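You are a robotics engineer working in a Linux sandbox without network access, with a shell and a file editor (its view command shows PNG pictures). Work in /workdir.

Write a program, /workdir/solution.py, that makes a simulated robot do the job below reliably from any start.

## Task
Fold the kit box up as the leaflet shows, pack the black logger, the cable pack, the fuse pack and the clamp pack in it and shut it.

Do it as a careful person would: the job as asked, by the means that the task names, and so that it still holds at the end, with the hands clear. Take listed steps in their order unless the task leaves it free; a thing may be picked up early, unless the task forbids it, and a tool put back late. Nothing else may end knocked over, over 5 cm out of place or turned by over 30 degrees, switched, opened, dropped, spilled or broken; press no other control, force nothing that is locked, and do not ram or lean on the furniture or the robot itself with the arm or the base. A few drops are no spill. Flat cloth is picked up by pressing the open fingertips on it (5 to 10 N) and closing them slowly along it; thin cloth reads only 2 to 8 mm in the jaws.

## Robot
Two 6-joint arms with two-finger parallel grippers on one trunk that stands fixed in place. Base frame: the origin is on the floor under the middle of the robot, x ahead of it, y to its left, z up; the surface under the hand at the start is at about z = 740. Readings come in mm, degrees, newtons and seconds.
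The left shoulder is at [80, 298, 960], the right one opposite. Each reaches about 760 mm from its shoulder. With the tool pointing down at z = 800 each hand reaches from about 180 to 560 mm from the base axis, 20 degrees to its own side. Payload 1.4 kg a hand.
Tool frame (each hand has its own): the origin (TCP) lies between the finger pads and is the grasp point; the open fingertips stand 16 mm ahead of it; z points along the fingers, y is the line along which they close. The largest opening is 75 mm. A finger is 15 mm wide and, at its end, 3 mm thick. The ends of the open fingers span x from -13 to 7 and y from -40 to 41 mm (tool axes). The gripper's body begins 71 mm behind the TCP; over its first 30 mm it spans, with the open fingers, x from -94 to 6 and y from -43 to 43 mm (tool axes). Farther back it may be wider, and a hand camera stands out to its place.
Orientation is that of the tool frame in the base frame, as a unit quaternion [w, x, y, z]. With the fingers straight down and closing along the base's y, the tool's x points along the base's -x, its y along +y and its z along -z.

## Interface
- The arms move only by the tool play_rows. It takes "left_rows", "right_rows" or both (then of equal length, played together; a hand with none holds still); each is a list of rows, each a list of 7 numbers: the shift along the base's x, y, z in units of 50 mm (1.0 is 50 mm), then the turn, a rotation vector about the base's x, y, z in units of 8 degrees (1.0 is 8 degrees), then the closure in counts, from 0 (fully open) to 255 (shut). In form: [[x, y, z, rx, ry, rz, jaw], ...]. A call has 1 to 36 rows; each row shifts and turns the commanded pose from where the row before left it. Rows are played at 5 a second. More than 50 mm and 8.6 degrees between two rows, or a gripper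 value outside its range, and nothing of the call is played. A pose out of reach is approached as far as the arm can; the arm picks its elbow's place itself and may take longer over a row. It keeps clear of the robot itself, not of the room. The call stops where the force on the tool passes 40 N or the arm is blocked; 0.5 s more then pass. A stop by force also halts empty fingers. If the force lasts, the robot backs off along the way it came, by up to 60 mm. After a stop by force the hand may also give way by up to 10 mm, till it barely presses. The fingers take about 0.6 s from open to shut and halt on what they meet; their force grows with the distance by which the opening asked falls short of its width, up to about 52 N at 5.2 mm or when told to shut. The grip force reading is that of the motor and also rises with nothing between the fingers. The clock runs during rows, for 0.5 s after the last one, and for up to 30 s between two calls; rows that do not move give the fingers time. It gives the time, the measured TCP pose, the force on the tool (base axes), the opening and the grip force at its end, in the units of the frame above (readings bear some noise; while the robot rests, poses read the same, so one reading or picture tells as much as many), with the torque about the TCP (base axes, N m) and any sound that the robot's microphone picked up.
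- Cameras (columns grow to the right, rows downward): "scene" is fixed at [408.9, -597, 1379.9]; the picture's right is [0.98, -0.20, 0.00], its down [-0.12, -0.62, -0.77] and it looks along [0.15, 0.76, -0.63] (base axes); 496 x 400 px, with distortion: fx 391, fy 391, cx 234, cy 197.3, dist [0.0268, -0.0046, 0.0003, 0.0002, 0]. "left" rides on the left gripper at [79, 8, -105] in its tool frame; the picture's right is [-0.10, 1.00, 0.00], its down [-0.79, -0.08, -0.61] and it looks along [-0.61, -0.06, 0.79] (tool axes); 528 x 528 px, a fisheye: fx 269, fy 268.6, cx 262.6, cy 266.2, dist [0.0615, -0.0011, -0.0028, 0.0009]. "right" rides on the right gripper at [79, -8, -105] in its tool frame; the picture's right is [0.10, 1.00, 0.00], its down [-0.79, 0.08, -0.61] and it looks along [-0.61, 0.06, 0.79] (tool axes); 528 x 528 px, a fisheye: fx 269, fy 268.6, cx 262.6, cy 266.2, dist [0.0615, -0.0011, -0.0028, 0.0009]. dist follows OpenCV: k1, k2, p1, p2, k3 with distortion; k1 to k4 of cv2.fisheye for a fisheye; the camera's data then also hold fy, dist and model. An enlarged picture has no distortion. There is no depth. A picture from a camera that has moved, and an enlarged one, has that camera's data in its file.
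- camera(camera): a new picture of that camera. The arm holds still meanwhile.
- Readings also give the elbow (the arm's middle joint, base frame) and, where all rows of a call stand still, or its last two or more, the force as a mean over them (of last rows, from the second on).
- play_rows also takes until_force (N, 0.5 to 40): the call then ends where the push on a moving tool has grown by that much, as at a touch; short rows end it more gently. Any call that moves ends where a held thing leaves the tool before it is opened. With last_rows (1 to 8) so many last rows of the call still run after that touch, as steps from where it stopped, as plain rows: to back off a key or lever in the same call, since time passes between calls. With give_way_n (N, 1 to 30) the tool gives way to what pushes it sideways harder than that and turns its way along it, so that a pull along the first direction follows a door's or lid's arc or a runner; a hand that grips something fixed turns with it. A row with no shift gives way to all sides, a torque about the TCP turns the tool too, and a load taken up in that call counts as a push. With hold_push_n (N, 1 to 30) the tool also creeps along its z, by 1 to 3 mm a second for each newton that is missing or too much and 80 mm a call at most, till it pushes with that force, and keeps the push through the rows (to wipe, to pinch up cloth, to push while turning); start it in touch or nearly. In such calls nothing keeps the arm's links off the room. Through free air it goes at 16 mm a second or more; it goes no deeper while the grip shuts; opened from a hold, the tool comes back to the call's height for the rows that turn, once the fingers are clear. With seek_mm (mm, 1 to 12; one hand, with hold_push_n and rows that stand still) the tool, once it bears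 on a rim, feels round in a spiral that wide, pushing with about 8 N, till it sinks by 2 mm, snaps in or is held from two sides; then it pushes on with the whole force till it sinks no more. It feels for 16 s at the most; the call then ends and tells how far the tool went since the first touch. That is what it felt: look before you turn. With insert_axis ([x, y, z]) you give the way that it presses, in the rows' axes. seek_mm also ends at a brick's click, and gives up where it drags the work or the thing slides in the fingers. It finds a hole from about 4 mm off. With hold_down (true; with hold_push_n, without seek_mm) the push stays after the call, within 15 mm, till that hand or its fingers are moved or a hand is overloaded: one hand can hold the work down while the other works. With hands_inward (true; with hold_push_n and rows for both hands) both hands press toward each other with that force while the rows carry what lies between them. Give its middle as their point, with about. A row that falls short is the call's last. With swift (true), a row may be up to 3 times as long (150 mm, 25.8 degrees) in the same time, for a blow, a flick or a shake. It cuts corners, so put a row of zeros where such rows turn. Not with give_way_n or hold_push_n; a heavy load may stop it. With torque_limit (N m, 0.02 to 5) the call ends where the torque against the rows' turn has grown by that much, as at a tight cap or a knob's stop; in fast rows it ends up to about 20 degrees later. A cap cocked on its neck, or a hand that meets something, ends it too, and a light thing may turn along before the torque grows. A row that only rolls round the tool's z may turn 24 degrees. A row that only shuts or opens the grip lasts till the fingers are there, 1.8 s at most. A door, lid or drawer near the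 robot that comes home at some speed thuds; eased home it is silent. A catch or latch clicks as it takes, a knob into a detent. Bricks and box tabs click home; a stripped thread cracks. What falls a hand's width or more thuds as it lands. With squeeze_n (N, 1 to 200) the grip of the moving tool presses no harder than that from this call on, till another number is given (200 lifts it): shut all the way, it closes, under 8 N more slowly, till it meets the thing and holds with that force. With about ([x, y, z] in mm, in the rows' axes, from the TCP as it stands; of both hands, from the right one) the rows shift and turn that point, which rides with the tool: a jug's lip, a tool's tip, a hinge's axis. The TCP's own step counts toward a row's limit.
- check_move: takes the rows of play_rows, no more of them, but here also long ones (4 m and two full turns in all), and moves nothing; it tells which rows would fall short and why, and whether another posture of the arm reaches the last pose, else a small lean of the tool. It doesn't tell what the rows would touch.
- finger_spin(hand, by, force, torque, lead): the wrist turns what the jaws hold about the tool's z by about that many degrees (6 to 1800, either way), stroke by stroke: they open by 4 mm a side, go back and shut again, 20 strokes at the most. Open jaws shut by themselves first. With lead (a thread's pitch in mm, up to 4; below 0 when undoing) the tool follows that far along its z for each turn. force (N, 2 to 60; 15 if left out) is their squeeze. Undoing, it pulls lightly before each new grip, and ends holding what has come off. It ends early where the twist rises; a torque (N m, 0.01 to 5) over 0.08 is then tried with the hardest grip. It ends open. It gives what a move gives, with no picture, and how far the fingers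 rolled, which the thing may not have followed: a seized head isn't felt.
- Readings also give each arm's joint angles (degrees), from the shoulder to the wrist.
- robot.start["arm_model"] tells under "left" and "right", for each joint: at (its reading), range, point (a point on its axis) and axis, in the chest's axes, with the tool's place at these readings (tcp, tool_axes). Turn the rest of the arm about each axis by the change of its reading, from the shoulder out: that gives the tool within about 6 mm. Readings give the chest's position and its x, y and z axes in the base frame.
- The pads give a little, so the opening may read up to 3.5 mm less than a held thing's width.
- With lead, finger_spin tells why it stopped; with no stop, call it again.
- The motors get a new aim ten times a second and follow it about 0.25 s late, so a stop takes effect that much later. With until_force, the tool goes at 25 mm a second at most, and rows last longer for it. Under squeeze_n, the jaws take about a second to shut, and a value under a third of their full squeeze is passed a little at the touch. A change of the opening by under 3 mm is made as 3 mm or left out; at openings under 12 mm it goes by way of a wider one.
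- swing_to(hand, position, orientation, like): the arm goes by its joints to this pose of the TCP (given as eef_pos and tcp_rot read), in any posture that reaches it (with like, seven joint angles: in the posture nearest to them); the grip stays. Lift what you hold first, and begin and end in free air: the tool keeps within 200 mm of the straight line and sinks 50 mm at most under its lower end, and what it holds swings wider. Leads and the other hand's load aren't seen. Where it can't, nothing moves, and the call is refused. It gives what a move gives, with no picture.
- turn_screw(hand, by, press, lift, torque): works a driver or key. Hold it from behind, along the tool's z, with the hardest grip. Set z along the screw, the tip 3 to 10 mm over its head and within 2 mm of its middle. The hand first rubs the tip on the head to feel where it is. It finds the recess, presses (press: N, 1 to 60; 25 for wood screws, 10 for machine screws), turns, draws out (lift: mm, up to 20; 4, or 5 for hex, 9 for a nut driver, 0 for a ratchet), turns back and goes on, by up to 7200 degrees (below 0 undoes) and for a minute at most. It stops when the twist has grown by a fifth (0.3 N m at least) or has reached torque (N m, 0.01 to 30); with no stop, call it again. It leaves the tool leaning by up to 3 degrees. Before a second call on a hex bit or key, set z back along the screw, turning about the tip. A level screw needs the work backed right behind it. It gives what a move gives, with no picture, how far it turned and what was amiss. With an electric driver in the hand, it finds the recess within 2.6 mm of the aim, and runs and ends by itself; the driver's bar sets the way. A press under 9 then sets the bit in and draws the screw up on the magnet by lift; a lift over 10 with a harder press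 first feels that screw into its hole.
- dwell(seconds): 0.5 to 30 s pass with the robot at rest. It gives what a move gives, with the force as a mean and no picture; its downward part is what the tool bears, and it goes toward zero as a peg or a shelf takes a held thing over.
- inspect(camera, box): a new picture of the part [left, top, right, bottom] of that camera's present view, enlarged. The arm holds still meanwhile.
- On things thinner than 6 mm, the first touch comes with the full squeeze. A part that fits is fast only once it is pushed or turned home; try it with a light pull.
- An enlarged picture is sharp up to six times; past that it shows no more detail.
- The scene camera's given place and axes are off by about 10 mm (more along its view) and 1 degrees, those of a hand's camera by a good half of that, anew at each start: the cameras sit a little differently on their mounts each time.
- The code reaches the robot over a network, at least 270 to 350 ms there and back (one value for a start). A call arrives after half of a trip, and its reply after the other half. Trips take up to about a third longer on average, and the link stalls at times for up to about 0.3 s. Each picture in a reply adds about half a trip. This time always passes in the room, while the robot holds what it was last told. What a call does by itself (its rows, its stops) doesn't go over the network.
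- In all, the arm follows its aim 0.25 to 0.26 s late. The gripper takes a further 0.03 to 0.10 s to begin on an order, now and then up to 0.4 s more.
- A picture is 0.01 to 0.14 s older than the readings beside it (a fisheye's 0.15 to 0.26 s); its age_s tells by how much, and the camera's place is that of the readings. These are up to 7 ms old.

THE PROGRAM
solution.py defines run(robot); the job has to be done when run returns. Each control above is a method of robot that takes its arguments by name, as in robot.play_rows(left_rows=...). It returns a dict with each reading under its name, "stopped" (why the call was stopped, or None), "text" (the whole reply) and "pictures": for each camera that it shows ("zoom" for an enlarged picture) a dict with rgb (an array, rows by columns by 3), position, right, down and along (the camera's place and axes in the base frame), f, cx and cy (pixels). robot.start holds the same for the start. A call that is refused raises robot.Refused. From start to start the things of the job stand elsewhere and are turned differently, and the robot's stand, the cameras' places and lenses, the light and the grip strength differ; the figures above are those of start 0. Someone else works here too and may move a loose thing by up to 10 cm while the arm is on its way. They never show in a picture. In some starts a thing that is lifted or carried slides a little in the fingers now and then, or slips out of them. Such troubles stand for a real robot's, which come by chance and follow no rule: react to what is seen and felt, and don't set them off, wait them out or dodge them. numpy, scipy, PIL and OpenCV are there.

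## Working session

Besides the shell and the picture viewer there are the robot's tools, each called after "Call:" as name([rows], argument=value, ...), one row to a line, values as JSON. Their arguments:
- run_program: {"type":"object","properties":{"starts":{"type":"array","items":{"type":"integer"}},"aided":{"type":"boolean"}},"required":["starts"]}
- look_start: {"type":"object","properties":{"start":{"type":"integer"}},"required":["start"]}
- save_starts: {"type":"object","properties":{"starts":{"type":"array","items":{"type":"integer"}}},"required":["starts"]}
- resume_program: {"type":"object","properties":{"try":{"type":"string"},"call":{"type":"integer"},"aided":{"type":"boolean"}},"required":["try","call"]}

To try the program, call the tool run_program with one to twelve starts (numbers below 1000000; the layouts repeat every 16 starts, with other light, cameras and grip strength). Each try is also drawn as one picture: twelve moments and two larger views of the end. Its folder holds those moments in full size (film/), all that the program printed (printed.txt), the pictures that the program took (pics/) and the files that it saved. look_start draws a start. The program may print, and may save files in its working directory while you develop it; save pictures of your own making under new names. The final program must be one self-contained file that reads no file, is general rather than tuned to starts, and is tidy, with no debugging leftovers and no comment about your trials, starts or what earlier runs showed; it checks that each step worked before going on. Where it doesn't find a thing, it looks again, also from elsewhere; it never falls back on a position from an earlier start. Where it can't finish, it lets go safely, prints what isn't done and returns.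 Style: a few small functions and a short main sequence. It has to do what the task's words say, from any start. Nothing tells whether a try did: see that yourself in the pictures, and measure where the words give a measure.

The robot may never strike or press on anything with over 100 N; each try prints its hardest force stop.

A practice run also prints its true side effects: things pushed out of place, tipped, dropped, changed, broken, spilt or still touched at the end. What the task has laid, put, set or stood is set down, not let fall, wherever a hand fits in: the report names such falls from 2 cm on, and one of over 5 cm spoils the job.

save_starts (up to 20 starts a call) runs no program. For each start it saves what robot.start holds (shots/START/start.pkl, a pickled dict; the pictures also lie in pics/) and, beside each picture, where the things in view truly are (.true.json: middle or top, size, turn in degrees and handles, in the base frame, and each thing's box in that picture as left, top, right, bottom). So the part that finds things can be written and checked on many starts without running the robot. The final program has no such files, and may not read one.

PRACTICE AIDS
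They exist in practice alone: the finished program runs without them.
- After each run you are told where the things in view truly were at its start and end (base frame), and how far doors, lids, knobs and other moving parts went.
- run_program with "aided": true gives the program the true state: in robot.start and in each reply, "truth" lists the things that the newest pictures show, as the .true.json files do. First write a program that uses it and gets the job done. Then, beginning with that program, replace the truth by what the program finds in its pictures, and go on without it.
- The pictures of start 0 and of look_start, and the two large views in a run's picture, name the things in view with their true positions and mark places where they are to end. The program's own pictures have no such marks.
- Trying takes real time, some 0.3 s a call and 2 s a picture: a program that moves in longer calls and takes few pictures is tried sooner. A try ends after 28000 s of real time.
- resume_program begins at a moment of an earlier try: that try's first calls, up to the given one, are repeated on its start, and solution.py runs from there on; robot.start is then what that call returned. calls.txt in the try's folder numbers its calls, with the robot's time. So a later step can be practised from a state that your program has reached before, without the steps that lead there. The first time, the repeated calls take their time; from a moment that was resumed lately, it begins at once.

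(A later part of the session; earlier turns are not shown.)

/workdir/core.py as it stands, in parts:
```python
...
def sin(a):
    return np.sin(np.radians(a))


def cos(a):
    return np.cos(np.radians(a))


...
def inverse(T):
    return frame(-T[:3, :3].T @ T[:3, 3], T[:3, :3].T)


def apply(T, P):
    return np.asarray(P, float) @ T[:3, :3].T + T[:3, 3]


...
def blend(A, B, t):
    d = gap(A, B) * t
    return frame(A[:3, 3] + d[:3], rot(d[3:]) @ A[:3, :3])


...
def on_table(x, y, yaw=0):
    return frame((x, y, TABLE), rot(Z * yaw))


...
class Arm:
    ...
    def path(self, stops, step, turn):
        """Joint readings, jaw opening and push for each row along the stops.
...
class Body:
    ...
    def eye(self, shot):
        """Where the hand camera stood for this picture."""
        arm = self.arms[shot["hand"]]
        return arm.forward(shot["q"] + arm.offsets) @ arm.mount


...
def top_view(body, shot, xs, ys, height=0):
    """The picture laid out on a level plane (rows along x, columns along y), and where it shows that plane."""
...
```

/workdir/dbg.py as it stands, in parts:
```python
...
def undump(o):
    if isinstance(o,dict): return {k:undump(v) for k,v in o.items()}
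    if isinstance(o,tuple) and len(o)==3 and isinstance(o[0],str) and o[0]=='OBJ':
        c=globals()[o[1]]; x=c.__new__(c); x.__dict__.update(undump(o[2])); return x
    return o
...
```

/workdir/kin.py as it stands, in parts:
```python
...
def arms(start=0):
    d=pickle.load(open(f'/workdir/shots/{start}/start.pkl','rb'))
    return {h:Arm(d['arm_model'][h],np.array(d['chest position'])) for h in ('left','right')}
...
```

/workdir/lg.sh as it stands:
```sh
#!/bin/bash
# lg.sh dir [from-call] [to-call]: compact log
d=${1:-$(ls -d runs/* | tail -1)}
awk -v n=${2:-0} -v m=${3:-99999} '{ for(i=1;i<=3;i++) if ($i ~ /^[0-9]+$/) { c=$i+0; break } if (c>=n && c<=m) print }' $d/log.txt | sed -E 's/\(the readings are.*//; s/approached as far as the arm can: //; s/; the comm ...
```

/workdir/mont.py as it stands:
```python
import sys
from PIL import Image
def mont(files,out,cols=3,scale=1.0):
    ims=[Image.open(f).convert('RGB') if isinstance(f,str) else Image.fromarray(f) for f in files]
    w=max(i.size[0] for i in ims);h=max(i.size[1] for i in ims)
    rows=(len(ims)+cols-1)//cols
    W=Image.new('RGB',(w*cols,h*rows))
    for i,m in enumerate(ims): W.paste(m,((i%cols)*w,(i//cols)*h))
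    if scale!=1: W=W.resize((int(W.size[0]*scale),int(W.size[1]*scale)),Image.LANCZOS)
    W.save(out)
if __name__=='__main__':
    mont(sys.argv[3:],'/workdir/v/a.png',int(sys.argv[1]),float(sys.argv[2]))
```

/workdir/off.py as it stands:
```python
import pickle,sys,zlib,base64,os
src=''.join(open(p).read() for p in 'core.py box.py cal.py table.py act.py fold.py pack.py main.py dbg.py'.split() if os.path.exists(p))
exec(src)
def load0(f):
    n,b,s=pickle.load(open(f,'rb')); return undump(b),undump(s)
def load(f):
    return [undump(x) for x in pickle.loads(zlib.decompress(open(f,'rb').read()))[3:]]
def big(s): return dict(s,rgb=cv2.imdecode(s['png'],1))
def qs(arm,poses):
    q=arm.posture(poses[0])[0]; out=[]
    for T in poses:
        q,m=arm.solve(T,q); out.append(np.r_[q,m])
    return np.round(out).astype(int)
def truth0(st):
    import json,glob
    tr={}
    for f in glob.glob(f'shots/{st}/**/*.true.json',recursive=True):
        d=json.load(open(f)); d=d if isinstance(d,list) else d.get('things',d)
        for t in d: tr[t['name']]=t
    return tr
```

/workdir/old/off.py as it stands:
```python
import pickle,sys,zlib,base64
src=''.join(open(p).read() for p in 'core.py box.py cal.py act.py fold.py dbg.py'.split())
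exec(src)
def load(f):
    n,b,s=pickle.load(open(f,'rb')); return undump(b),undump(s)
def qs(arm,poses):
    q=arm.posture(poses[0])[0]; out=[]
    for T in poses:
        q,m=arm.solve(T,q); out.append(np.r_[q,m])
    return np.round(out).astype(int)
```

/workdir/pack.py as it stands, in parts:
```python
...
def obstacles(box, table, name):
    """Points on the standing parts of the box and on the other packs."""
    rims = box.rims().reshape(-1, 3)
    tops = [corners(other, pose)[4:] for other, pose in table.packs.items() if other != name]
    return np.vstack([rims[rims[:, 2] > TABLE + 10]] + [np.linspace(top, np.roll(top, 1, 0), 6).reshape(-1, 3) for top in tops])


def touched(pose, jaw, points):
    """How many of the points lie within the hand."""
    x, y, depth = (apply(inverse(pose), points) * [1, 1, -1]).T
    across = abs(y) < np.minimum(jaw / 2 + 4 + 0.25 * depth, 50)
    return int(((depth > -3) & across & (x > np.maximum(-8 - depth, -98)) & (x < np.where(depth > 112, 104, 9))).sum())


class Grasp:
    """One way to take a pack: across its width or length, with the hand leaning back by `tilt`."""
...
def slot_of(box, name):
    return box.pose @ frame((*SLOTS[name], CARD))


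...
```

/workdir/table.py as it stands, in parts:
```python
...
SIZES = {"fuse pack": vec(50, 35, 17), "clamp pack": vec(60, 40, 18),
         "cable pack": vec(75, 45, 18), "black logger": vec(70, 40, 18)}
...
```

```bash
cd /workdir; W=200 ./lg.sh runs/100_start1 0 500 | cut -c1-260
```

```text
edge 264 (464 81 -9)/(454 86 -8) off [ 0.8 -0.7 0.5 -3.1 0.9 -0.3] [-0.5 0.1 -0.6 -0.2 1.5 2.4] fus(408 335) cla(648 266) cab(555 -325) bla(378 -304)
== lay call 35 t67
37 see fuse l (405 335 y-60) q0.82 /(395 336 748 y119 t0)
39 see fuse l (407 334 y-62) q0.89 /(395 336 748 y119 t0)
37 pick_up left fuse w34.4 jaw61 tilt12|w34.4 37 set_aside fuse pack left|47 see fuse l (400 349 y-3) q0.75 /(391 349 748 y179 t0)
50 see clamp l (655 266 y-58) q0.92 /(639 270 749 y-58 t0)
53 see cable r (537 -325 y3) q0.78 /(532 -316 749 y-177 t0)
56 see black r (386 -320 y-27) q0.78 /(383 -314 749 y-25 t0)
57 look (464 80 -9)/(454 86 -8) a97|61 drag|66 look (396 83 -2)/(386 87 -1) a98|== sides call 70 t154
w54.4 70 lift_ear -1|75 look (394 83 -4)/(384 86 -3) fe-=22/29 a98
w42.9 79 twist_side -1|84 look (388 81 -4)/(378 84 -3) s-=19/21 fe-=26/28 a98
 TEXT 91 ['stopped in row 4 (left hand): the held thing left the tool
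88 lever_side -1 TROUBLE w27/75|93 WITHDRAW stopped in row 4 (left hand): the held thing left the tool; the comman
96 look (389 80 -4)/(380 84 -3) s-=36/36 a98
w4.8 100 overbend_side -1 152|105 look (388 84 -5)/(377 86 -5) s-=78/77 fe-=3/4 a98
109 drag|114 look (387 82 -3)/(377 85 -2) a98|w2.6 118 overbend_side -1 155|122 look (382 86 -4)/(372 90 -3) s-=82/81 a98
w55.5 126 lift_ear 1|130 look (382 90 -4)/(372 94 -4) fe+=29/30 a98
w42.9 134 twist_side 1|139 look (390 85 -5)/(381 88 -4) s+=27/27 a98
 TEXT 146 ['stopped in row 5 (left hand): the held thing left the tool
143 lever_side 1 TROUBLE w20/75|148 WITHDRAW stopped in row 5 (left hand): the held thing left the tool; the comman
151 look (397 83 -7)/(387 85 -7) s+=50/51 a98
155 drag|160 look (393 81 -3)/(383 84 -2) a98|w2.2 164 overbend_side 1 152|168 look (394 76 -3)/(384 80 -3) s+=81/80 fe+=-3/-4 a98
w2.2 172 overbend_side 1 155|176 look (395 71 -3)/(385 75 -3) s+=86/85 a98
== ears call 180 t482
w1.9 184 turn_ear right be+|w1.9 188 turn_ear right be-|194 look (393 70 -4)/(383 73 -4) be-=95/91 be+=87/88 a99
w2.2 201 turn_ear left fe+|w1.9 204 turn_ear left fe-|210 look (390 72 -4)/(381 74 -3) fe-=87/90 fe+=89/86 a98
== front call 214 t601
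w2.2 215 hold_side|217 look (390 70 -4)/(381 73 -3) s-=90/90 a98
221 raise_front|228 look (390 66 -4)/(380 69 -4) front=38/39 a98
233 roll_front /(381 69 -4) front=/90 top=/70 inner=/110 s+=/90 fe+=/90
238 squeeze_front /(381 69 -4) top=/77 inner=/102
246 look (390 65 -4)/(381 69 -4) front=87/90 s-=86/90 a98
 TEXT 253 ['heard: click, click']|250 press_front|254 look (391 64 -4)/(381 69 -4) top=89/89 inner=90/90 a98
== lid call 258 t711
w8.9 w1.9 260 raise_lid|269 look (389 68 0)/(379 72 1) lid=44/43~ be+=90/88 a98
273 press_front|w9.6 279 raise_back 96|289 look (386 94 -0)/(375 97 1) top=85/88 back=43/43~ lid=52/51 a97
w8.9 w1.9 296 turn_wing 1|303 look (373 63 -34)/(363 66 -33) top=82/87 back=32/42~ lid=35/37~ w+=98/96 a98
307 press_front|w8.9 w2.2 313 turn_wing -1|320 look (387 61 -18)/(377 65 -17) w-=88/92~ a98
w8.9 w2.2 327 turn_flap|334 look (399 88 -1)/(390 92 -1) top=79/87 back=13/32~ lid=32/33~ flap=81/80 w-=86/92~ a98
338 press_front|w8.9 344 raise_back 85|354 look (385 90 -0)/(376 94 0) back=37/37~ lid=37/38 w+=95/96 a98
== pack call 358 t1040
358 press_front|w8.9 365 look (382 32 9)/(373 37 10) a98
372 see fuse l (400 348 y-3) q0.75 /(391 349 748 y179 t0)
374 see fuse l (402 347 y-3) q0.77 /(391 349 748 y179 t0)
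372 pick_up left TROUBLE w21/75|376 WITHDRAW the fuse pack is not in the jaws
379 look (382 31 9)/(373 37 10) lid=34/36~ a98
386 see fuse l (355 341 y-3) q0.42 /(331 343 748 y180 t0)
393 see fuse l (340 342 y-3) q0.74 /(331 343 748 y180 t0)
395 see fuse l (340 342 y-3) q0.76 /(331 343 748 y180 t0)
393 pick_up left fuse w34.4 jaw61 tilt12
w34.4 402 see fuse l (427 2 y10) q0.83 /(417 8 751 y-169 t0)
403 look (382 32 9)/(373 37 10) a98|410 see clamp l (655 266 y-58) q0.91 /(639 270 749 y-58 t0)
412 see clamp l (655 266 y-59) q0.91 /(639 270 749 y-58 t0)
410 pick_up left clamp w58.5 jaw75 tilt36
w58.5 410 set_aside clamp pack left|419 see clamp l (506 269 y179) q0.81 /(494 272 749 y-180 t0)
421 see clamp l (506 270 y-179) q0.81 /(494 272 749 y-180 t0)
419 pick_up left clamp w38.9 jaw66 tilt12
w38.9 428 see clamp l (413 63 y-168) q0.75 /(404 69 752 y-170 t0)
429 look (382 31 9)/(373 37 10) a98|436 see cable r (535 -325 y3) q0.77 /(532 -316 749 y-177 t0)
438 see cable r (536 -323 y3) q0.79 /(532 -316 749 y-177 t0)
436 pick_up right cable w43.7 jaw71 tilt12
w43.7 436 set_aside cable pack right|445 see cable r (507 -325 y1) q0.77 /(502 -318 749 y-179 t0)
447 see cable r (507 -326 y-0) q0.81 /(502 -318 749 y-179 t0)
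445 pick_up right cable w44.0 jaw71 tilt12
w43.7 445 set_aside cable pack right|454 see cable r (504 -327 y-2) q0.78 /(499 -318 749 y179 t0)
456 see cable r (504 -326 y-1) q0.79 /(499 -318 749 y179 t0)
454 pick_up right cable w44.0 jaw71 tilt12
w43.7 454 set_aside cable pack right|463 see cable r (504 -329 y1) q0.77 /(499 -320 749 y-179 t0)
465 see cable r (505 -328 y1) q0.79 /(499 -320 749 y-179 t0)
463 pick_up right cable w44.0 jaw71 tilt12
w43.7 463 set_aside cable pack right|472 see cable r (501 -329 y-1) q0.79 /(496 -320 749 y-179 t0)
474 see cable r (501 -329 y0) q0.80 /(496 -320 749 y-179 t0)
472 pick_up right cable w44.0 jaw71 tilt12
w43.7 472 set_aside cable pack right|481 see cable r (502 -329 y1) q0.78 /(496 -321 749 y-179 t0)
483 see cable r (502 -329 y1) q0.80 /(496 -321 749 y-179 t0)
481 pick_up right cable w44.0 jaw71 tilt12
w43.7 481 set_aside cable pack right|490 see cable r (501 -330 y0) q0.79 /(496 -321 749 y-179 t0)
492 see cable r (500 -330 y0) q0.79 /(496 -321 749 y-179 t0)
490 pick_up right cable w44.0 jaw71 tilt12
w43.7 490 set_aside cable pack right|STOPPED the cable pack could not be put in the box
497 WITHDRAW the cable pack could not be put in the box
```

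```bash
cd /workdir && W=200 ./lg.sh runs/100_start2 0 110 | cut -c1-260
```

```text
37 see clamp l (593 281 y-28) q0.84 /(586 285 749 y-28 t0)
40 see black r (350 -269 y-62) q0.77 /(360 -265 749 y119 t0)
42 see black r (350 -267 y-62) q0.81 /(360 -265 749 y119 t0)
40 pick_up right black w39.4 jaw66 tilt12
w39.4 40 set_aside black logger right|50 see black r (344 -310 y-1) q0.76 /(355 -305 749 y-179 t0)
51 look (438 88 18)/(436 92 19) a98|55 drag|60 look (399 91 8)/(397 96 9) a98|64 drag|69 look (395 89 5)/(393 94 6) a98|73 drag|78 look (392 89 4)/(390 93 5) a98|== sides call 82 t182
 TEXT 83 ["left hand out of reach, row 15 (row 15: the arm would meet the robot's body; short by 3.0 mm and 0.0 degrees)"]
82 lift_ear -1 TROUBLE w74/75|85 WITHDRAW a pose was out of reach|88 look (391 89 4)/(390 93 5) s-=-3/0 a98
 TEXT 93 ["left hand out of reach, row 15 (row 15: the arm would meet the robot's body; short by 4.0 mm and 0.0 degrees)"]
92 lift_ear -1 TROUBLE w74/75|95 WITHDRAW a pose was out of reach|98 look (391 89 4)/(390 93 5) a98| TEXT 103 ["left hand out of reach, row 15 (row 15: the arm would meet the robot's body; short by 4.
102 lift_ear -1 TROUBLE w74/75|105 WITHDRAW a pose was out of reach|108 look (392 89 4)/(390 93 5) a98|
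```

```bash
cd /workdir && nproc; for d in runs/100_start*; do echo $d $(ls -l --time-style=+%H:%M:%S -tr $d/*.pk* | awk 'NR==1{a=$6} {b=$6} END{print a,b}') $(grep -c camera $d/calls.txt); done; W=150 ./lg.sh runs/100_start3 0 470 | grep -v " see \|pick_up" | cut -c1-200
```

```text
2
runs/100_start1 23:47:12 00:20:23 111
runs/100_start2 23:47:13 23:55:55 52
runs/100_start3 23:47:13 00:27:07 128
runs/100_start4 23:47:11 00:39:04 161
edge 216 (421 47 -48)/(416 49 -48) off [ 0.4 -0.6 0.4 -1.9 0.9 2.1] [-1.2 -0.2 0. -0.3 -1.2 0.4] fus(504 296) cla(363 284) cab(567 -337) bla(324 -340)
== lay call 35 t65
54 look (421 47 -48)/(416 49 -48) a98|58 drag|63 look (405 82 -14)/(401 85 -13) a98|67 drag|72 look (398 74 -5)/(392 77 -4) a99|== sides call 76 t167
w54.5 76 lift_ear -1|81 look (395 77 -6)/(390 78 -6) fe-=30/29 a99
85 drag|90 look (391 73 -3)/(386 76 -3) a98|w42.9 94 twist_side -1|99 look (383 74 -2)/(377 76 -2) s-=22/22 a99
 TEXT 106 ['stopped in row 5 (left hand): the held thing left the tool
103 lever_side -1 TROUBLE w22/75|108 WITHDRAW stopped in row 5 (left hand): the held thing left the tool; the comman
111 look (382 73 -2)/(377 75 -1) s-=46/45 a99
w2.1 115 overbend_side -1 152|120 look (380 78 -3)/(374 80 -3) s-=78/77 fe-=6/6 a99
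w2.9 124 overbend_side -1 155|129 look (377 83 -4)/(371 85 -4) s-=83/81 a99
w55.2 133 lift_ear 1|138 look (378 87 -4)/(372 89 -4) fe+=29/30 a99
w42.8 142 twist_side 1|147 look (387 81 -5)/(380 83 -5) s+=27/27 fe+=24/27 a99
151 drag|156 look (385 80 -3)/(379 82 -2) a99| TEXT 164 ['stopped in row 6 (left hand): the held thing left the tool
160 lever_side 1 TROUBLE w0/75|166 WITHDRAW stopped in row 6 (left hand): the held thing left the tool; the comman
169 look (383 78 -4)/(377 79 -3) s-=79/80 s+=30/43 fe+=13/27 a98
173 lever_side 1|177 look (401 73 -5)/(396 74 -4) s+=61/61 fe+=25/25 a99
181 drag|186 look (399 72 -4)/(393 75 -3) a99|190 drag|195 look (395 73 -3)/(390 76 -3) a99|w2.5 199 overbend_side 1 152|203 look (398 70 -3)/(391 72 
207 drag|212 look (395 70 -3)/(390 72 -2) a99|w2.1 216 overbend_side 1 155|220 look (397 65 -3)/(391 67 -3) s+=85/85 a99
== ears call 224 t583
224 drag|229 look (388 72 -1)/(383 74 -1) be+=-14/-14 a99
w2.1 236 turn_ear right be+|w2.0 240 turn_ear right be-|246 look (387 71 -2)/(382 72 -2) be-=95/90 be+=86/87 a99
w2.3 254 turn_ear left fe+|w2.0 257 turn_ear left fe-|263 look (386 72 -2)/(381 73 -1) fe-=87/89 fe+=89/86 a99
== front call 267 t719
w2.1 268 hold_side| TEXT 274 ['left hand out of reach, row 1 (row 1: the arm would meet the other arm; short by 9.0 mm and 2.0 degrees)']
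271 look TROUBLE w74/2|276 WITHDRAW a pose was out of reach|282 look (382 73 -2)/(379 74 -2) s-=82/81 s+=82/85 a98
w2.1 287 hold_side| TEXT 292 ['left hand out of reach, row 1 (row 1: the arm would meet the other arm; short by 19.0 mm and 4.0 degrees)']
292 REFUSED swing_to left it found no way there; nothing moved
289 look TROUBLE w74/2|293 WITHDRAW a pose was out of reach|300 look (382 72 -3)/(377 73 -2) a99|w2.1 305 hold_side| TEXT 310 ['left hand out of reach
310 REFUSED swing_to left it found no way there; nothing moved
307 look TROUBLE w74/2|311 WITHDRAW a pose was out of reach|318 look (381 71 -3)/(377 73 -2) a99|w2.1 323 hold_side| TEXT 328 ['left hand out of reach
325 look TROUBLE w74/2|330 WITHDRAW a pose was out of reach|336 look (379 70 -3)/(375 73 -2) a99|w2.1 341 hold_side| TEXT 346 ['left hand out of reach
346 REFUSED swing_to left it found no way there; nothing moved
346 REFUSED swing_to right it found no way there; nothing moved
343 look TROUBLE w74/2|346 WITHDRAW a pose was out of reach|346 REFUSED swing_to right it found no way there; nothing moved
354 look (379 72 -3)/(374 73 -2) inner=3/1 a99
w2.1 359 hold_side|361 look (376 72 -3)/(373 73 -2) s-=90/90 a98
365 raise_front|371 look (376 66 -3)/(370 68 -2) front=35/38 inner=6/1 s+=85/84 fe+=86/86 a98
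376 roll_front /(371 68 -2) front=/90 top=/70 inner=/110 s+=/90 fe+=/90
381 squeeze_front /(371 68 -2) top=/77 inner=/102
389 look (385 64 -3)/(380 68 -3) front=87/90 s-=87/90 a98
 TEXT 396 ['heard: click, click']|393 press_front|397 look (386 64 -4)/(380 68 -3) top=89/89 inner=90/90 a99
== lid call 401 t1026
w8.8 w2.1 404 raise_lid|413 look (391 67 1)/(384 70 1) lid=44/43~ a98
417 press_front|w9.0 423 raise_back 96|433 look (386 94 0)/(380 97 1) top=85/88 back=43/43~ lid=52/52 be+=89/87 a98
w8.8 w2.0 440 turn_wing 1|447 look (371 60 -35)/(366 63 -35) back=33/41~ lid=33/36~ w+=94/94 a99
451 press_front|w8.8 w2.1 457 turn_wing -1|464 look (387 61 -18)/(381 64 -18) top=82/88 lid=38/40~ w-=90/95~ a98
w8.8 w2.2 TEXT 474 ['the right forearm leant on something, up to 4 N']
```

```bash
cd /workdir && cat > lq.sh <<'E'
#!/bin/bash
# lq.sh dir from to : terse log (no poses for uneventful looks)
W=400 ./lg.sh "$@" | sed -E 's#look \([-0-9 ]+\)/\(([-0-9 t]+)\)#L(\1)#g; s/ a9[789]//g; s/(left|right) hand out of reach, row [0-9]+ \(row [0-9]+: the arm would /\1 /g; s/; the comman[^|]*//g; s/stopped in row [0-9]+ //g; s/[0-9]+ REFUSED swing_to (left|right) it found no way there; nothing moved/REF/g; s/WITHDRAW[^|]*/WD/g; s/; short by ([0-9]+)[^]]*/ \1/g; s/ TEXT//g; s#/\(([-0-9]+ [-0-9]+) 7[45][0-9] (y[-0-9]+) t0\)#/(\1 \2)#g; s/w[0-9]\.[0-9] //g' | tr '\n' '|' | sed -E 's/\|+/|/g; s/ +/ /g; s/\|==/\n==/g'; echo
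E
chmod +x lq.sh; ./lq.sh runs/100_start4 0 900 | cut -c1-3500; ./lq.sh runs/100_start3 35 54;  ./lq.sh runs/100_start3 500 580
```

```text
edge 156 (342 244 17)/(344 240 16) off [-0.8 0.1 -0.2 1.1 0.4 0.3] [ 0.9 0.3 -0.7 -0.5 0.9 -4.6] fus(372 527) cla(192 440) cab(447 -196) bla(252 -124)
== lay call 35 t66| 36 ['the left forearm leant on something, up to 9 N']|37 see clamp l (197 442 y14) q0.81 /(204 436 y12)| 38 ['the left forearm leant on something, up to 7 N']|40 see cable r (455 -198 y-15) q0.73 /(452 -201 y-13)|42 see cable r (457 -199 y-14) q0.75 /(452 -201 y-13)|40 pick_up right cable w44.0 jaw71 tilt12|w44.0 40 set_aside cable pack right|50 see cable r (451 -229 y3) q0.74 /(448 -230 y1)|53 see black r (244 -138 y-88) q0.74 /(242 -141 y-90)|55 see black r (245 -138 y-88) q0.81 /(242 -141 y-90)|53 pick_up right black w39.4 jaw66 tilt12|w39.4 59 ["right meet the robot's body 5]|w39.4 53 set_aside black logger right TROUBLE w75/52|64 WD|70 see black r (242 -141 y-87) q0.75 /(239 -143 y-89)|72 see black r (242 -140 y-87) q0.81 /(239 -143 y-89)|70 pick_up right black w39.4 jaw66 tilt12|w39.4 76 ["right meet the robot's body 5]|w39.4 70 set_aside black logger right TROUBLE w75/52|81 WD|87 see black r (239 -144 y-87) q0.76 /(236 -146 y-89)|89 see black r (239 -144 y-87) q0.81 /(236 -146 y-89)| 90 ["right meet the robot's body 5]|87 pick_up right TROUBLE w75/66|87 set_aside black logger right TROUBLE w75/66|92 WD|98 see black r (239 -144 y-87) q0.75 /(236 -146 y-89)|100 see black r (239 -143 y-87) q0.81 /(236 -146 y-89)| 101 ["right meet the robot's body 5]|98 pick_up right TROUBLE w75/66|98 set_aside black logger right TROUBLE w75/66|103 WD|108 L(344 240 16)|114 see black r (239 -145 y-87) q0.75 /(236 -146 y-89)|116 see black r (239 -143 y-87) q0.82 /(236 -146 y-89)|114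 pick_up right black w39.4 jaw66 tilt12|w39.4 120 ["right meet the robot's body 5]|w39.4 114 set_aside black logger right TROUBLE w75/52|125 WD|134 see black r (237 -147 y-87) q0.75 /(234 -149 y-89)|136 see black r (237 -146 y-87) q0.82 /(234 -149 y-89)| 137 ["right meet the robot's body 6]|134 pick_up right TROUBLE w75/66|134 set_aside black logger right TROUBLE w75/66|139 WD|145 see black r (238 -147 y-87) q0.77 /(234 -149 y-89)|147 see black r (237 -146 y-87) q0.83 /(234 -149 y-89)| 148 ["right meet the robot's body 5]|145 pick_up right TROUBLE w75/66|145 set_aside black logger right TROUBLE w75/66|150 WD|156 see black r (237 -148 y-87) q0.77 /(234 -149 y-89)|158 see black r (237 -147 y-87) q0.82 /(234 -149 y-89)| 159 ["right meet the robot's body 8]|156 pick_up right TROUBLE w75/66|156 set_aside black logger right TROUBLE w75/66|161 WD|166 drag|171 L(384 167 4),97,97
== sides call 175 t379|w49.7 175 lift_ear -1|179 L(383 165 2) fe-=30/29,97,97|w42.7 183 twist_side -1|188 L(374 161 2) s-=22/24 fe-=25/27| 195 ['(left hand): the held thing left the tool|192 lever_side -1 TROUBLE w18/75|197 WD|200 L(374 164 3) s-=46/46|204 overbend_side -1 152|208 L(371 166 2) s-=77/77 fe-=4/4|212 drag|217 L(371 166 2)|221 drag|226 L(372 166 2)|230 drag|235 L(372 166 2)|239 drag|244 L(373 166 2)|248 drag|253 L(373 166 2)|257 overbend_side -1 155|262 L(369 167 2) s-=82/82 fe-=-2/-2|268 see black r (234 -148 y-82) q0.75 /(231 -150 y-85)|270 see black r (234 -147 y-84) q0.82 /(231 -150 y-85)| 271 ["right meet the robot's body 8]|268 pick_up right TROUBLE w75/66|268 set_aside black logger right TROUBLE w75/66|273 WD|282 see black r (234 -148 y-83) q0.77 /(231 -150 y-85)|284 see black r (235 -149 y-84) q0.81 /(231 -150 y-85)| 285 ["right meet the robot's body 6]|282 pick_up right TROUBLE w75/66|282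 set_aside black logger right TROUBLE w75/66|287 WD|293 see black r (234 -149 y-83) q0.77 /(231 -150 y-85)|295 see black r (234 -147 y-84) q0.81 /(231 -150 y-85)| 296 ["right meet the robot's body 11]|293 pick_up right TROUBLE w75/66|293 set_aside black logger right TROUBLE w75/66|298 WD|304 see black r (234 -148 y-83) q0.76 /(231 -150 y-85)|306 see black r (235 -146 y-84) q0.83 /(231 -150 y-85)| 307 ["right meet the robot's body 12]|304 pick_up right TROUBLE w75/66|304 set_aside black logger right TROUBLE w75/66|309 WD|314 drag|319 L(370 167 2)|323 drag|328 L(371 166 2)|332 drag|337 L(373 166 2)|w52.4 341 lift_ear 1|346 L(372 170 0) fe+=28/29|350 drag|355 L(382 165 0)|w42.9 359 twist_side 1|364 L(388 162 0) s+=24/26 fe+=23/28,97,97| 371 ['(left hand): the held thing left the tool|368 lever_side 1 TROUBLE w22/75|373 WD|376 L(391 159 -2) s-=80/81 s+=33/43 fe+=9/28 a96,96,96|380 lever_side 1|383 L(408 156 -4) s+=57/57 fe+=28/26 a95,95,95,95,95,95|389 drag|394 L(393 157 -2),97,97|398 overbend_side 1 152|402 L(392 154 -2) s-=74/74 s+=76/76 fe+=-3/-4|406 overbend_side 1 155|410 L(394 151 -2) s+=84/84
== ears call 414 t979|418 turn_ear left be+|422 turn_ear left be- TROUBLE w0/0|424 WD|430 L(415 168 -17) s-=72/72 be+=71/71|436 see black r (231 -152 y-80) q0.75 /(229 -154 y-83)|438 see black r (232 -151 y-82) q0.83 /(229 -154 y-83)| 439 ["right meet the robot's body 17]|436 pick_up right TROUBLE w74/66|436 set_aside black logger right TROUBLE w74/66|441 WD|450 see black r (232 -153 y-80) q0.76 /(229 -154 y-83)|452 see black r (232 -150 y-82) q0.82 /(229 -154 y-83)| 453 ["right meet the robot's body 11]|450 pick_up right TROUBLE w74/66|450 set_aside black logger right TROUBLE w74/66|455 WD|461 see black r (232 -152 y-81) q0.77 /(229 -154 y-83)|463 see black r (232 -152 y-82) q0.83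 /(229 -154 y-83)| 464 ["right meet the robot's body 9]|461 pick_up right TROUBLE w74/66|461 set_aside black logger right TROUBLE w74/66|466 WD|472 see black r (231 -152 y-80) q0.75 /(229 -154 y-83)|474 see black r (232 -152 y-82) q0.82 /(229 -154 y-83)| 475 ["right meet the robot's body 14]|472 pick_up right TROUBLE w74/66|472 set_aside black logger right TROUBLE w74/66|477 WD|482 drag|487 L(401 162 -6)|491 drag|496 L(394 159 -3)|504 turn_ear left be+|508 turn_ear left be-|514 L(398 161 -5) s-=82/82 be-=95/90 be+=87/85|522 turn_ear left fe+|525 turn_ear left fe-|532 L(396 161 -4) fe-=83/90 fe+=88/86
== front call 536 t1301|537 hold_side| 542 ['left meet the other arm 13]|REF|539 look TROUBLE w75/2|543 WD|REF|550 L(396 161 -4)|555 hold_side| 561 ['left meet the other arm 3]|REF|558 look TROUBLE w75/2|562 WD|569 L(397 161 -4)|574 hold_side| 580 ['left meet the other arm 14]|REF|577 look TROUBLE w75/2|581 WD|REF|588 L(398 162 -4)|593 hold_side| 599 ['left meet the other arm 16]|REF|596 look TROUBLE w75/2|600 WD|607 L(399 162 -4)|612 hold_side| 617 ['left meet the other arm 23]|REF|614 look TROUBLE w75/2|618 WD|625 L(399 161 -4)|630 hold_side|633 L(400 161 -4) s-=90/90|637 raise_front|644 L(399 159 -4) front=37/39 inner=4/1|649 roll_front /(400 159 -5) front=/90 top=/69 inner=/111 s+=/89 fe+=/90|654 squeeze_front /(400 159 -4) top=/76 inner=/103|662 L(400 159 -4) s-=87/90| 668 ['heard: click, click']|666 press_front|669 L(399 159 -4) front=87/89 top=91/89 inner=90/90
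== lid call 673 t1610|675 raise_lid|684 L(387 94 0) lid=43/42~|688 press_front|694 raise_back 96|704 L(387 91 0) top=87/88 back=43/43~ lid=51/50,97,96|711 turn_wing 1|718 L(372 61 -36) back=30/29 lid=38/39~ w+=97/95|722 press_front|728 turn_wing -1|735 L(386 61 -19) top=83/88 back=34/32~ w-=86/93~|742 turn_flap|749 L(396 84 -2) back=12/12~ lid=31/31~ flap=83/84 w+=93/95~|753 press_front|759 raise_back 85|769 L(387 87 -1) top=81/89 back=39/37~ lid=37/39 w+=96/95
== pack call 773 t1936|773 press_front|780 L(380 30 9) lid=34/37~|787 see fuse l (372 524 y-40) q0.86 /(381 515 y-39)|789 see fuse l (375 525 y-38) q0.89 /(381 515 y-39)|787 pick_up left TROUBLE w10/75|791 WD|794 L(380 30 9),97,97|801 see fuse l (370 517 y-40) q0.85 /(378 508 y-38)|803 see fuse l (371 516 y-37) q0.90 /(378 508 y-38)|801 pick_up left fuse w34.6 jaw61 tilt12|w34.6 810 see fuse l (427 0 y11) q0.79 /(424 -1 y9)|811 L(380 30 9) back=36/35~|818 see clamp l (196 441 y13) q0.81 /(204 436 y12)|820 see clamp l (197 441 y14) q0.36 /(204 436 y12)|818 pick_up left TROUBLE w75/75|820 WD|823 L(380 30 9),97,97| 829 ['the left forearm leant on something, up to 17 N', '(left hand): the arm was blocked|STOPPED (left hand): the arm was blocked|831 WD|
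37 see fuse l (502 298 y-17) q0.85 /(496 299 y165)|40 see clamp l (364 283 y55) q0.87 /(359 284 y56)|42 see clamp l (365 284 y56) q0.93 /(359 284 y56)|40 pick_up left clamp w38.7 jaw66 tilt12|w38.7 40 set_aside clamp pack left|50 see clamp l (299 324 y-1) q0.80 /(294 323 y1)|53 see black r (325 -360 y-18) q0.75 /(327 -356 y165)|54 L(416 49 -48)|
502 press_front|509 L(376 36 10) lid=36/38~|516 see fuse l (503 298 y-17) q0.83 /(496 299 y165)|518 see fuse l (502 297 y-17) q0.89 /(496 299 y165)|516 pick_up left fuse w34.5 jaw61 tilt12|w34.5 525 see fuse l (433 1 y12) q0.83 /(425 7 y-169)|526 L(376 36 10)|533 see clamp l (299 323 y-1) q0.80 /(294 323 y1)|535 see clamp l (298 322 y-1) q0.80 /(294 323 y1)|533 pick_up left clamp w38.7 jaw66 tilt0|w38.7 542 see clamp l (412 66 y15) q0.75 /(405 70 y11)|543 L(376 36 10)|550 see cable r (575 -340 y-1) q0.76 /(573 -333 y0)|552 see cable r (574 -340 y-1) q0.78 /(573 -333 y0)|550 pick_up right cable w43.8 jaw71 tilt12|w43.8 550 set_aside cable pack right|559 see cable r (504 -339 y2) q0.72 /(504 -333 y1)|561 see cable r (505 -338 y1) q0.76 /(504 -333 y1)|559 pick_up right cable w44.1 jaw71 tilt12|w43.8 559 set_aside cable pack right|568 see cable r (502 -341 y-2) q0.72 /(501 -334 y0)|570 see cable r (501 -339 y-1) q0.73 /(501 -334 y0)|568 pick_up right cable w43.9 jaw71 tilt12|w43.9 568 set_aside cable pack right|577 see cable r (497 -340 y2) q0.74 /(498 -334 y2)|579 see cable r (498 -339 y3) q0.75 /(498 -334 y2)|577 pick_up right cable w43.8 jaw71 tilt12|w43.8 577 set_aside cable pack right|
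```

```bash
cd /workdir && grep -rh "check_move" old/exps/*.py old/*.py | head -3; grep -rhi "would fall short\|all rows\|can be reached" runs/*/log.txt runs/*/printed.txt | cut -c1-300 | head -5; ls runs/100_start4/pics | tail -8 | tr '\n' ' '; ls runs/100_start4/film | tail -3; python3 mont.py 3 0.8 $(ls runs/100_start4/film/* | tail -2) $(ls runs/100_start4/pics/*left.png | tail -4)
```

```text
left hand would fall short: row 1 (row 1: joint 4 at its end (1 is at the shoulder); short by 91.0 mm and 0.0 degrees; no clear posture reaches the last pose from here; it does with the tool turned by [0.0, -30.0, 1.0] degrees about the base axes)
892_left.json 892_left.png 895_left.json 895_left.png 900_left.json 900_left.png 902_left.json 902_left.png 09_1441s.png
10_1752s.png
11_2080s.png
```

View /workdir/v/a.png

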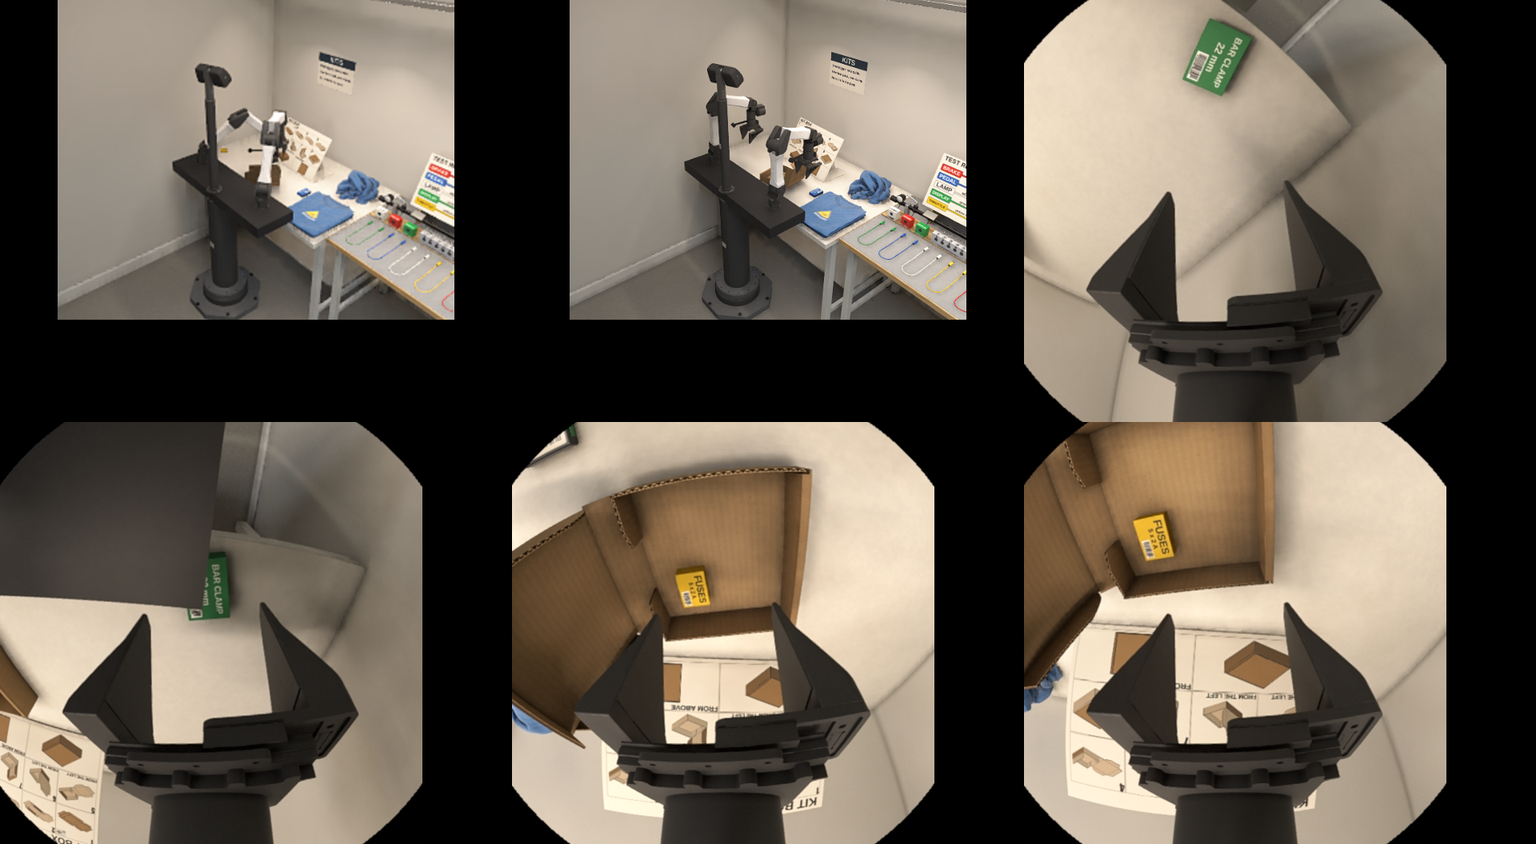

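```bash
cd /workdir && ls shots | tr '\n' ' '; cat > x1.py <<'E'
from off import *
for st in range(16):
    t=truth0(st)
    print(st,' '.join('%s(%d %d %d)'%(n[:5],*t[n]['centre'][:2],(t[n]['yaw']+90)%180-90) for n in ('kit box','fuse pack','clamp pack','cable pack','black logger') if n in t), [(n[:9],*map(int,v['centre'][:2])) for n,v in t.items() if not n.startswith('kit box') and n not in SIZES][:2])
E
python3 x1.py; cat > x2.py <<'E'
from off import *
import glob
out=[]
for f in ('fp_0818','fp_0820'):
    shot,name,near,b,t=pickle.load(open(f'runs/100_start4/{f}.pkl','rb')); body=undump(b); shot=big(shot); E=body.eye(shot); print(E[:3,3])
    def ray(px):
        d=(np.array(px)-[shot['cx'],shot['cy']])/shot['f']; r=np.linalg.norm(d); th=r
        for _ in range(20): th=r/np.polyval(np.r_[np.array(shot['dist'])[::-1],1],th*th)
        return E[:3,:3]@np.r_[d/r*np.sin(th),np.cos(th)]
    def hit(px,z): v=ray(px); return E[:3,3]+v*(z-E[2,3])/v[2]
    if f=='fp_0818': print([hit(((x-1024)/.8,y/.8),740) for x,y in ((1350,127),(1270,205),(1185,275),(1280,48))])
    else:
        print('table',[hit((x/.8,(y-422)/.8),740) for x,y in ((362,565),(330,660))])
        for z in (860,880,900): print(z,[hit((x/.8,(y-422)/.8),z) for x,y in ((208,608),(224,425),(2,596))])
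E
ls runs/100_start4/fp_08*; python3 x2.py; python3 -c "
import pickle;s=pickle.load(open('shots/0/start.pkl','rb'));print(s['arm_model']['left']['point'])"
```

```text
0 1 10 11 12 13 14 15 2 3 4 5 6 7 8 9 0 kit b(523 170 7) fuse (368 373 26) clamp(637 454 5) cable(596 -217 20) black(376 -225 -36) []
1 kit b(454 86 -8) fuse (395 336 -61) clamp(639 270 -58) cable(532 -316 3) black(383 -314 -25) []
2 kit b(436 92 19) fuse (467 374 -73) clamp(586 285 -28) cable(669 -349 -16) black(360 -265 -61) []
3 kit b(416 49 -48) fuse (496 299 -15) clamp(359 284 56) cable(573 -333 0) black(327 -356 -15) []
4 kit b(344 240 16) fuse (381 515 -39) clamp(204 436 12) cable(452 -201 -13) black(242 -141 -90) []
5 kit b(400 219 21) fuse (475 432 12) clamp(317 485 -68) cable(561 -184 24) black(360 -154 43) []
6 kit b(346 183 -27) fuse (247 402 -76) clamp(343 458 15) cable(532 -251 -6) black(345 -209 -23) []
7 kit b(419 97 -32) fuse (284 385 18) clamp(298 290 3) cable(264 -296 -1) black(368 -261 -8) []
8 kit b(458 143 -6) fuse (287 111 69) clamp(430 415 -1) cable(586 -237 53) black(324 -292 -65) []
9 kit b(352 188 -7) fuse (430 445 -4) clamp(474 512 -1) cable(495 -160 -69) black(377 -212 16) []
10 kit b(409 162 -12) fuse (255 391 -20) clamp(416 453 -29) cable(545 -220 -3) black(234 -200 14) []
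11 kit b(473 58 -9) fuse (401 353 62) clamp(647 337 -83) cable(549 -354 -7) black(418 -344 47) []
12 kit b(343 138 9) fuse (481 389 89) clamp(361 420 62) cable(540 -244 22) black(287 -247 -43) []
13 kit b(443 120 7) fuse (352 429 20) clamp(482 400 9) cable(537 -328 2) black(343 -296 59) []
14 kit b(500 137 -4) fuse (358 442 47) clamp(553 472 -34) cable(552 -274 14) black(328 -218 -59) []
15 kit b(444 173 -21) fuse (365 394 79) clamp(549 433 70) cable(567 -149 37) black(351 -225 -11) []
runs/100_start4/fp_0801.pkl
runs/100_start4/fp_0803.pkl
runs/100_start4/fp_0810.pkl
runs/100_start4/fp_0818.pkl
runs/100_start4/fp_0820.pkl
[184.1 444.5 968.1]
[array([149.2, 601.1, 740. ]), array([295.7, 612.2, 740. ]), array([530.2, 613.9, 740. ]), array([150. , 480.6, 740. ])]
[113.1 432.9 932.7]
table [array([147.7, 598.4, 740. ]), array([281.3, 621.8, 740. ])]
860 [array([155.2, 437.8, 860. ]), array([ 92.1, 434.5, 860. ]), array([157.3, 336. , 860. ])]
880 [array([143.6, 436.5, 880. ]), array([ 97.9, 434.1, 880. ]), array([145.1, 362.7, 880. ])]
900 [array([132. , 435.2, 900. ]), array([103.6, 433.6, 900. ]), array([133. , 389.3, 900. ])]
[[60.0, 300.0, -40.9], [79.9, 297.7, 0.0], [79.9, 297.7, 0.0], [83.9, 297.2, 264.0], [333.5, 268.7, 287.0], [373.6, 264.2, 213.5], [334.8, 268.4, 177.7]]
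```

```bash
cd /workdir && cat > x2.py <<'E'
from off import *
body,box,table=load('runs/100_start1/ck_0433.pkz'); name='cable pack'; table.packs[name]=on_table(504,-327,0); arm=body.arms['right']
pts=obstacles(box,table,name); goal=slot_of(box,name); print({k:round(v) for k,v in box.angles.items()})
for tilt in (12,0,24):
    g=Grasp(name,0,tilt,26); e=table.packs[name]@g.grip,goal@g.grip
    P=apply(inverse(box.pose),pts); x,y,depth=(apply(inverse(e[1]),pts)*[1,1,-1]).T
    hit=[tuple(np.round(p)) for p in P if touched(e[1],g.width+12,apply(box.pose,p)[None])]
    print(tilt,touched(e[0],g.jaw,pts),len(hit),np.array(hit[:3]).tolist(),qs(arm,[blend(*e,t) for t in (0,.33,.66,1)])[:,[2,6]].T.tolist())
import pickle
for st in range(16): print(st,np.round(pickle.load(open(f'shots/{st}/start.pkl','rb'))['pictures']['scene']['position']).astype(int).tolist(),end=' ')
E
ls runs/100_start1/ck_04*; python3 x2.py
```

```text
runs/100_start1/ck_0407.pkz
runs/100_start1/ck_0433.pkz
{'base': 0, 'front': 86, 'top': 72, 'inner': 90, 'back': 38, 'lid': 34, 'flap': 80, ('side', -1): 85, ('front ear', -1): 87, ('back ear', -1): 96, ('wing', -1): 84, ('side', 1): 90, ('front ear', 1): 89, ('back ear', 1): 93, ('wing', 1): 97}
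12 0 8 [[-38.0, -76.0, 41.0], [-38.0, -76.0, 42.0], [-41.0, -76.0, 45.0]] [[87, 102, 105, 98], [0, 0, 0, 0]]
0 0 6 [[-38.0, -76.0, 41.0], [-38.0, -76.0, 42.0], [-41.0, -76.0, 45.0]] [[65, 84, 89, 82], [0, 0, 0, 0]]
24 0 15 [[-38.0, -76.0, 41.0], [-38.0, -76.0, 42.0], [-41.0, -76.0, 45.0]] [[105, 118, 120, 111], [0, 0, 0, 0]]
0 [409, -597, 1380] 1 [-23, -862, 1582] 2 [52, -1420, 1767] 3 [388, -745, 1390] 4 [-1185, -1796, 2244] 5 [-116, -803, 2177] 6 [96, 93, 1802] 7 [184, -734, 1337] 8 [374, -709, 1326] 9 [-1043, -768, 2183] 10 [11, -878, 2243] 11 [395, 108, 1775] 12 [297, 349, 1806] 13 [318, -643, 1455] 14 [34, -594, 1233] 15 [329, -624, 1326] 
```

```bash
cd /workdir && ls runs/*/ck_cal.pkl | wc -l; cat > x2.py <<'E'
from off import *
import matplotlib; matplotlib.use('Agg'); import matplotlib.pyplot as plt
ys=np.arange(380,760,3); xs=np.arange(90,760,3); ims=[]
for st in range(16):
    f=f'runs/022_start{st}/ck_cal.pkl'
    if not os.path.exists(f): continue
    body,shots=load0(f); shots=[big(s) if 'png' in s else s for s in (shots['shots'] if isinstance(shots,dict) else shots)]
    views=[top_view(body,s,xs,ys) for s in shots]
    stack=np.ma.array([r for r,_ in views],mask=[np.dstack([~m]*3) for _,m in views]); rgb=np.ma.median(stack,0).filled(0)
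    prof=np.median(rgb.mean(2)[(xs>320)&(xs<520)],0); ims.append((rgb*200).clip(0,255).astype('u1'))
    print(st,ys[np.argmin(prof[4:]-prof[:-4])+2],np.round(prof[::8]*100).astype(int))
cv2.imwrite('v/a.png',np.hstack(ims)[...,::-1])
E
python3 x2.py
```

```text
5Traceback (most recent call last):
  File "/workdir/x2.py", line 2, in <module>
    import matplotlib; matplotlib.use('Agg'); import matplotlib.pyplot as plt
    ^^^^^^^^^^^^^^^^^
ModuleNotFoundError: No module named 'matplotlib'
```

```bash
cd /workdir && sed -i '2d' x2.py && python3 x2.py
```

```text
Traceback (most recent call last):
  File "/workdir/x2.py", line 6, in <module>
    body,shots=load0(f); shots=[big(s) if 'png' in s else s for s in (shots['shots'] if isinstance(shots,dict) else shots)]
                                                                      ^^^^^^^^^^^^^^^^^^^^^^^^^^^^^^^^^^^^^^^^^^^^^^^^^^^
TypeError: 'Box' object is not iterable
```

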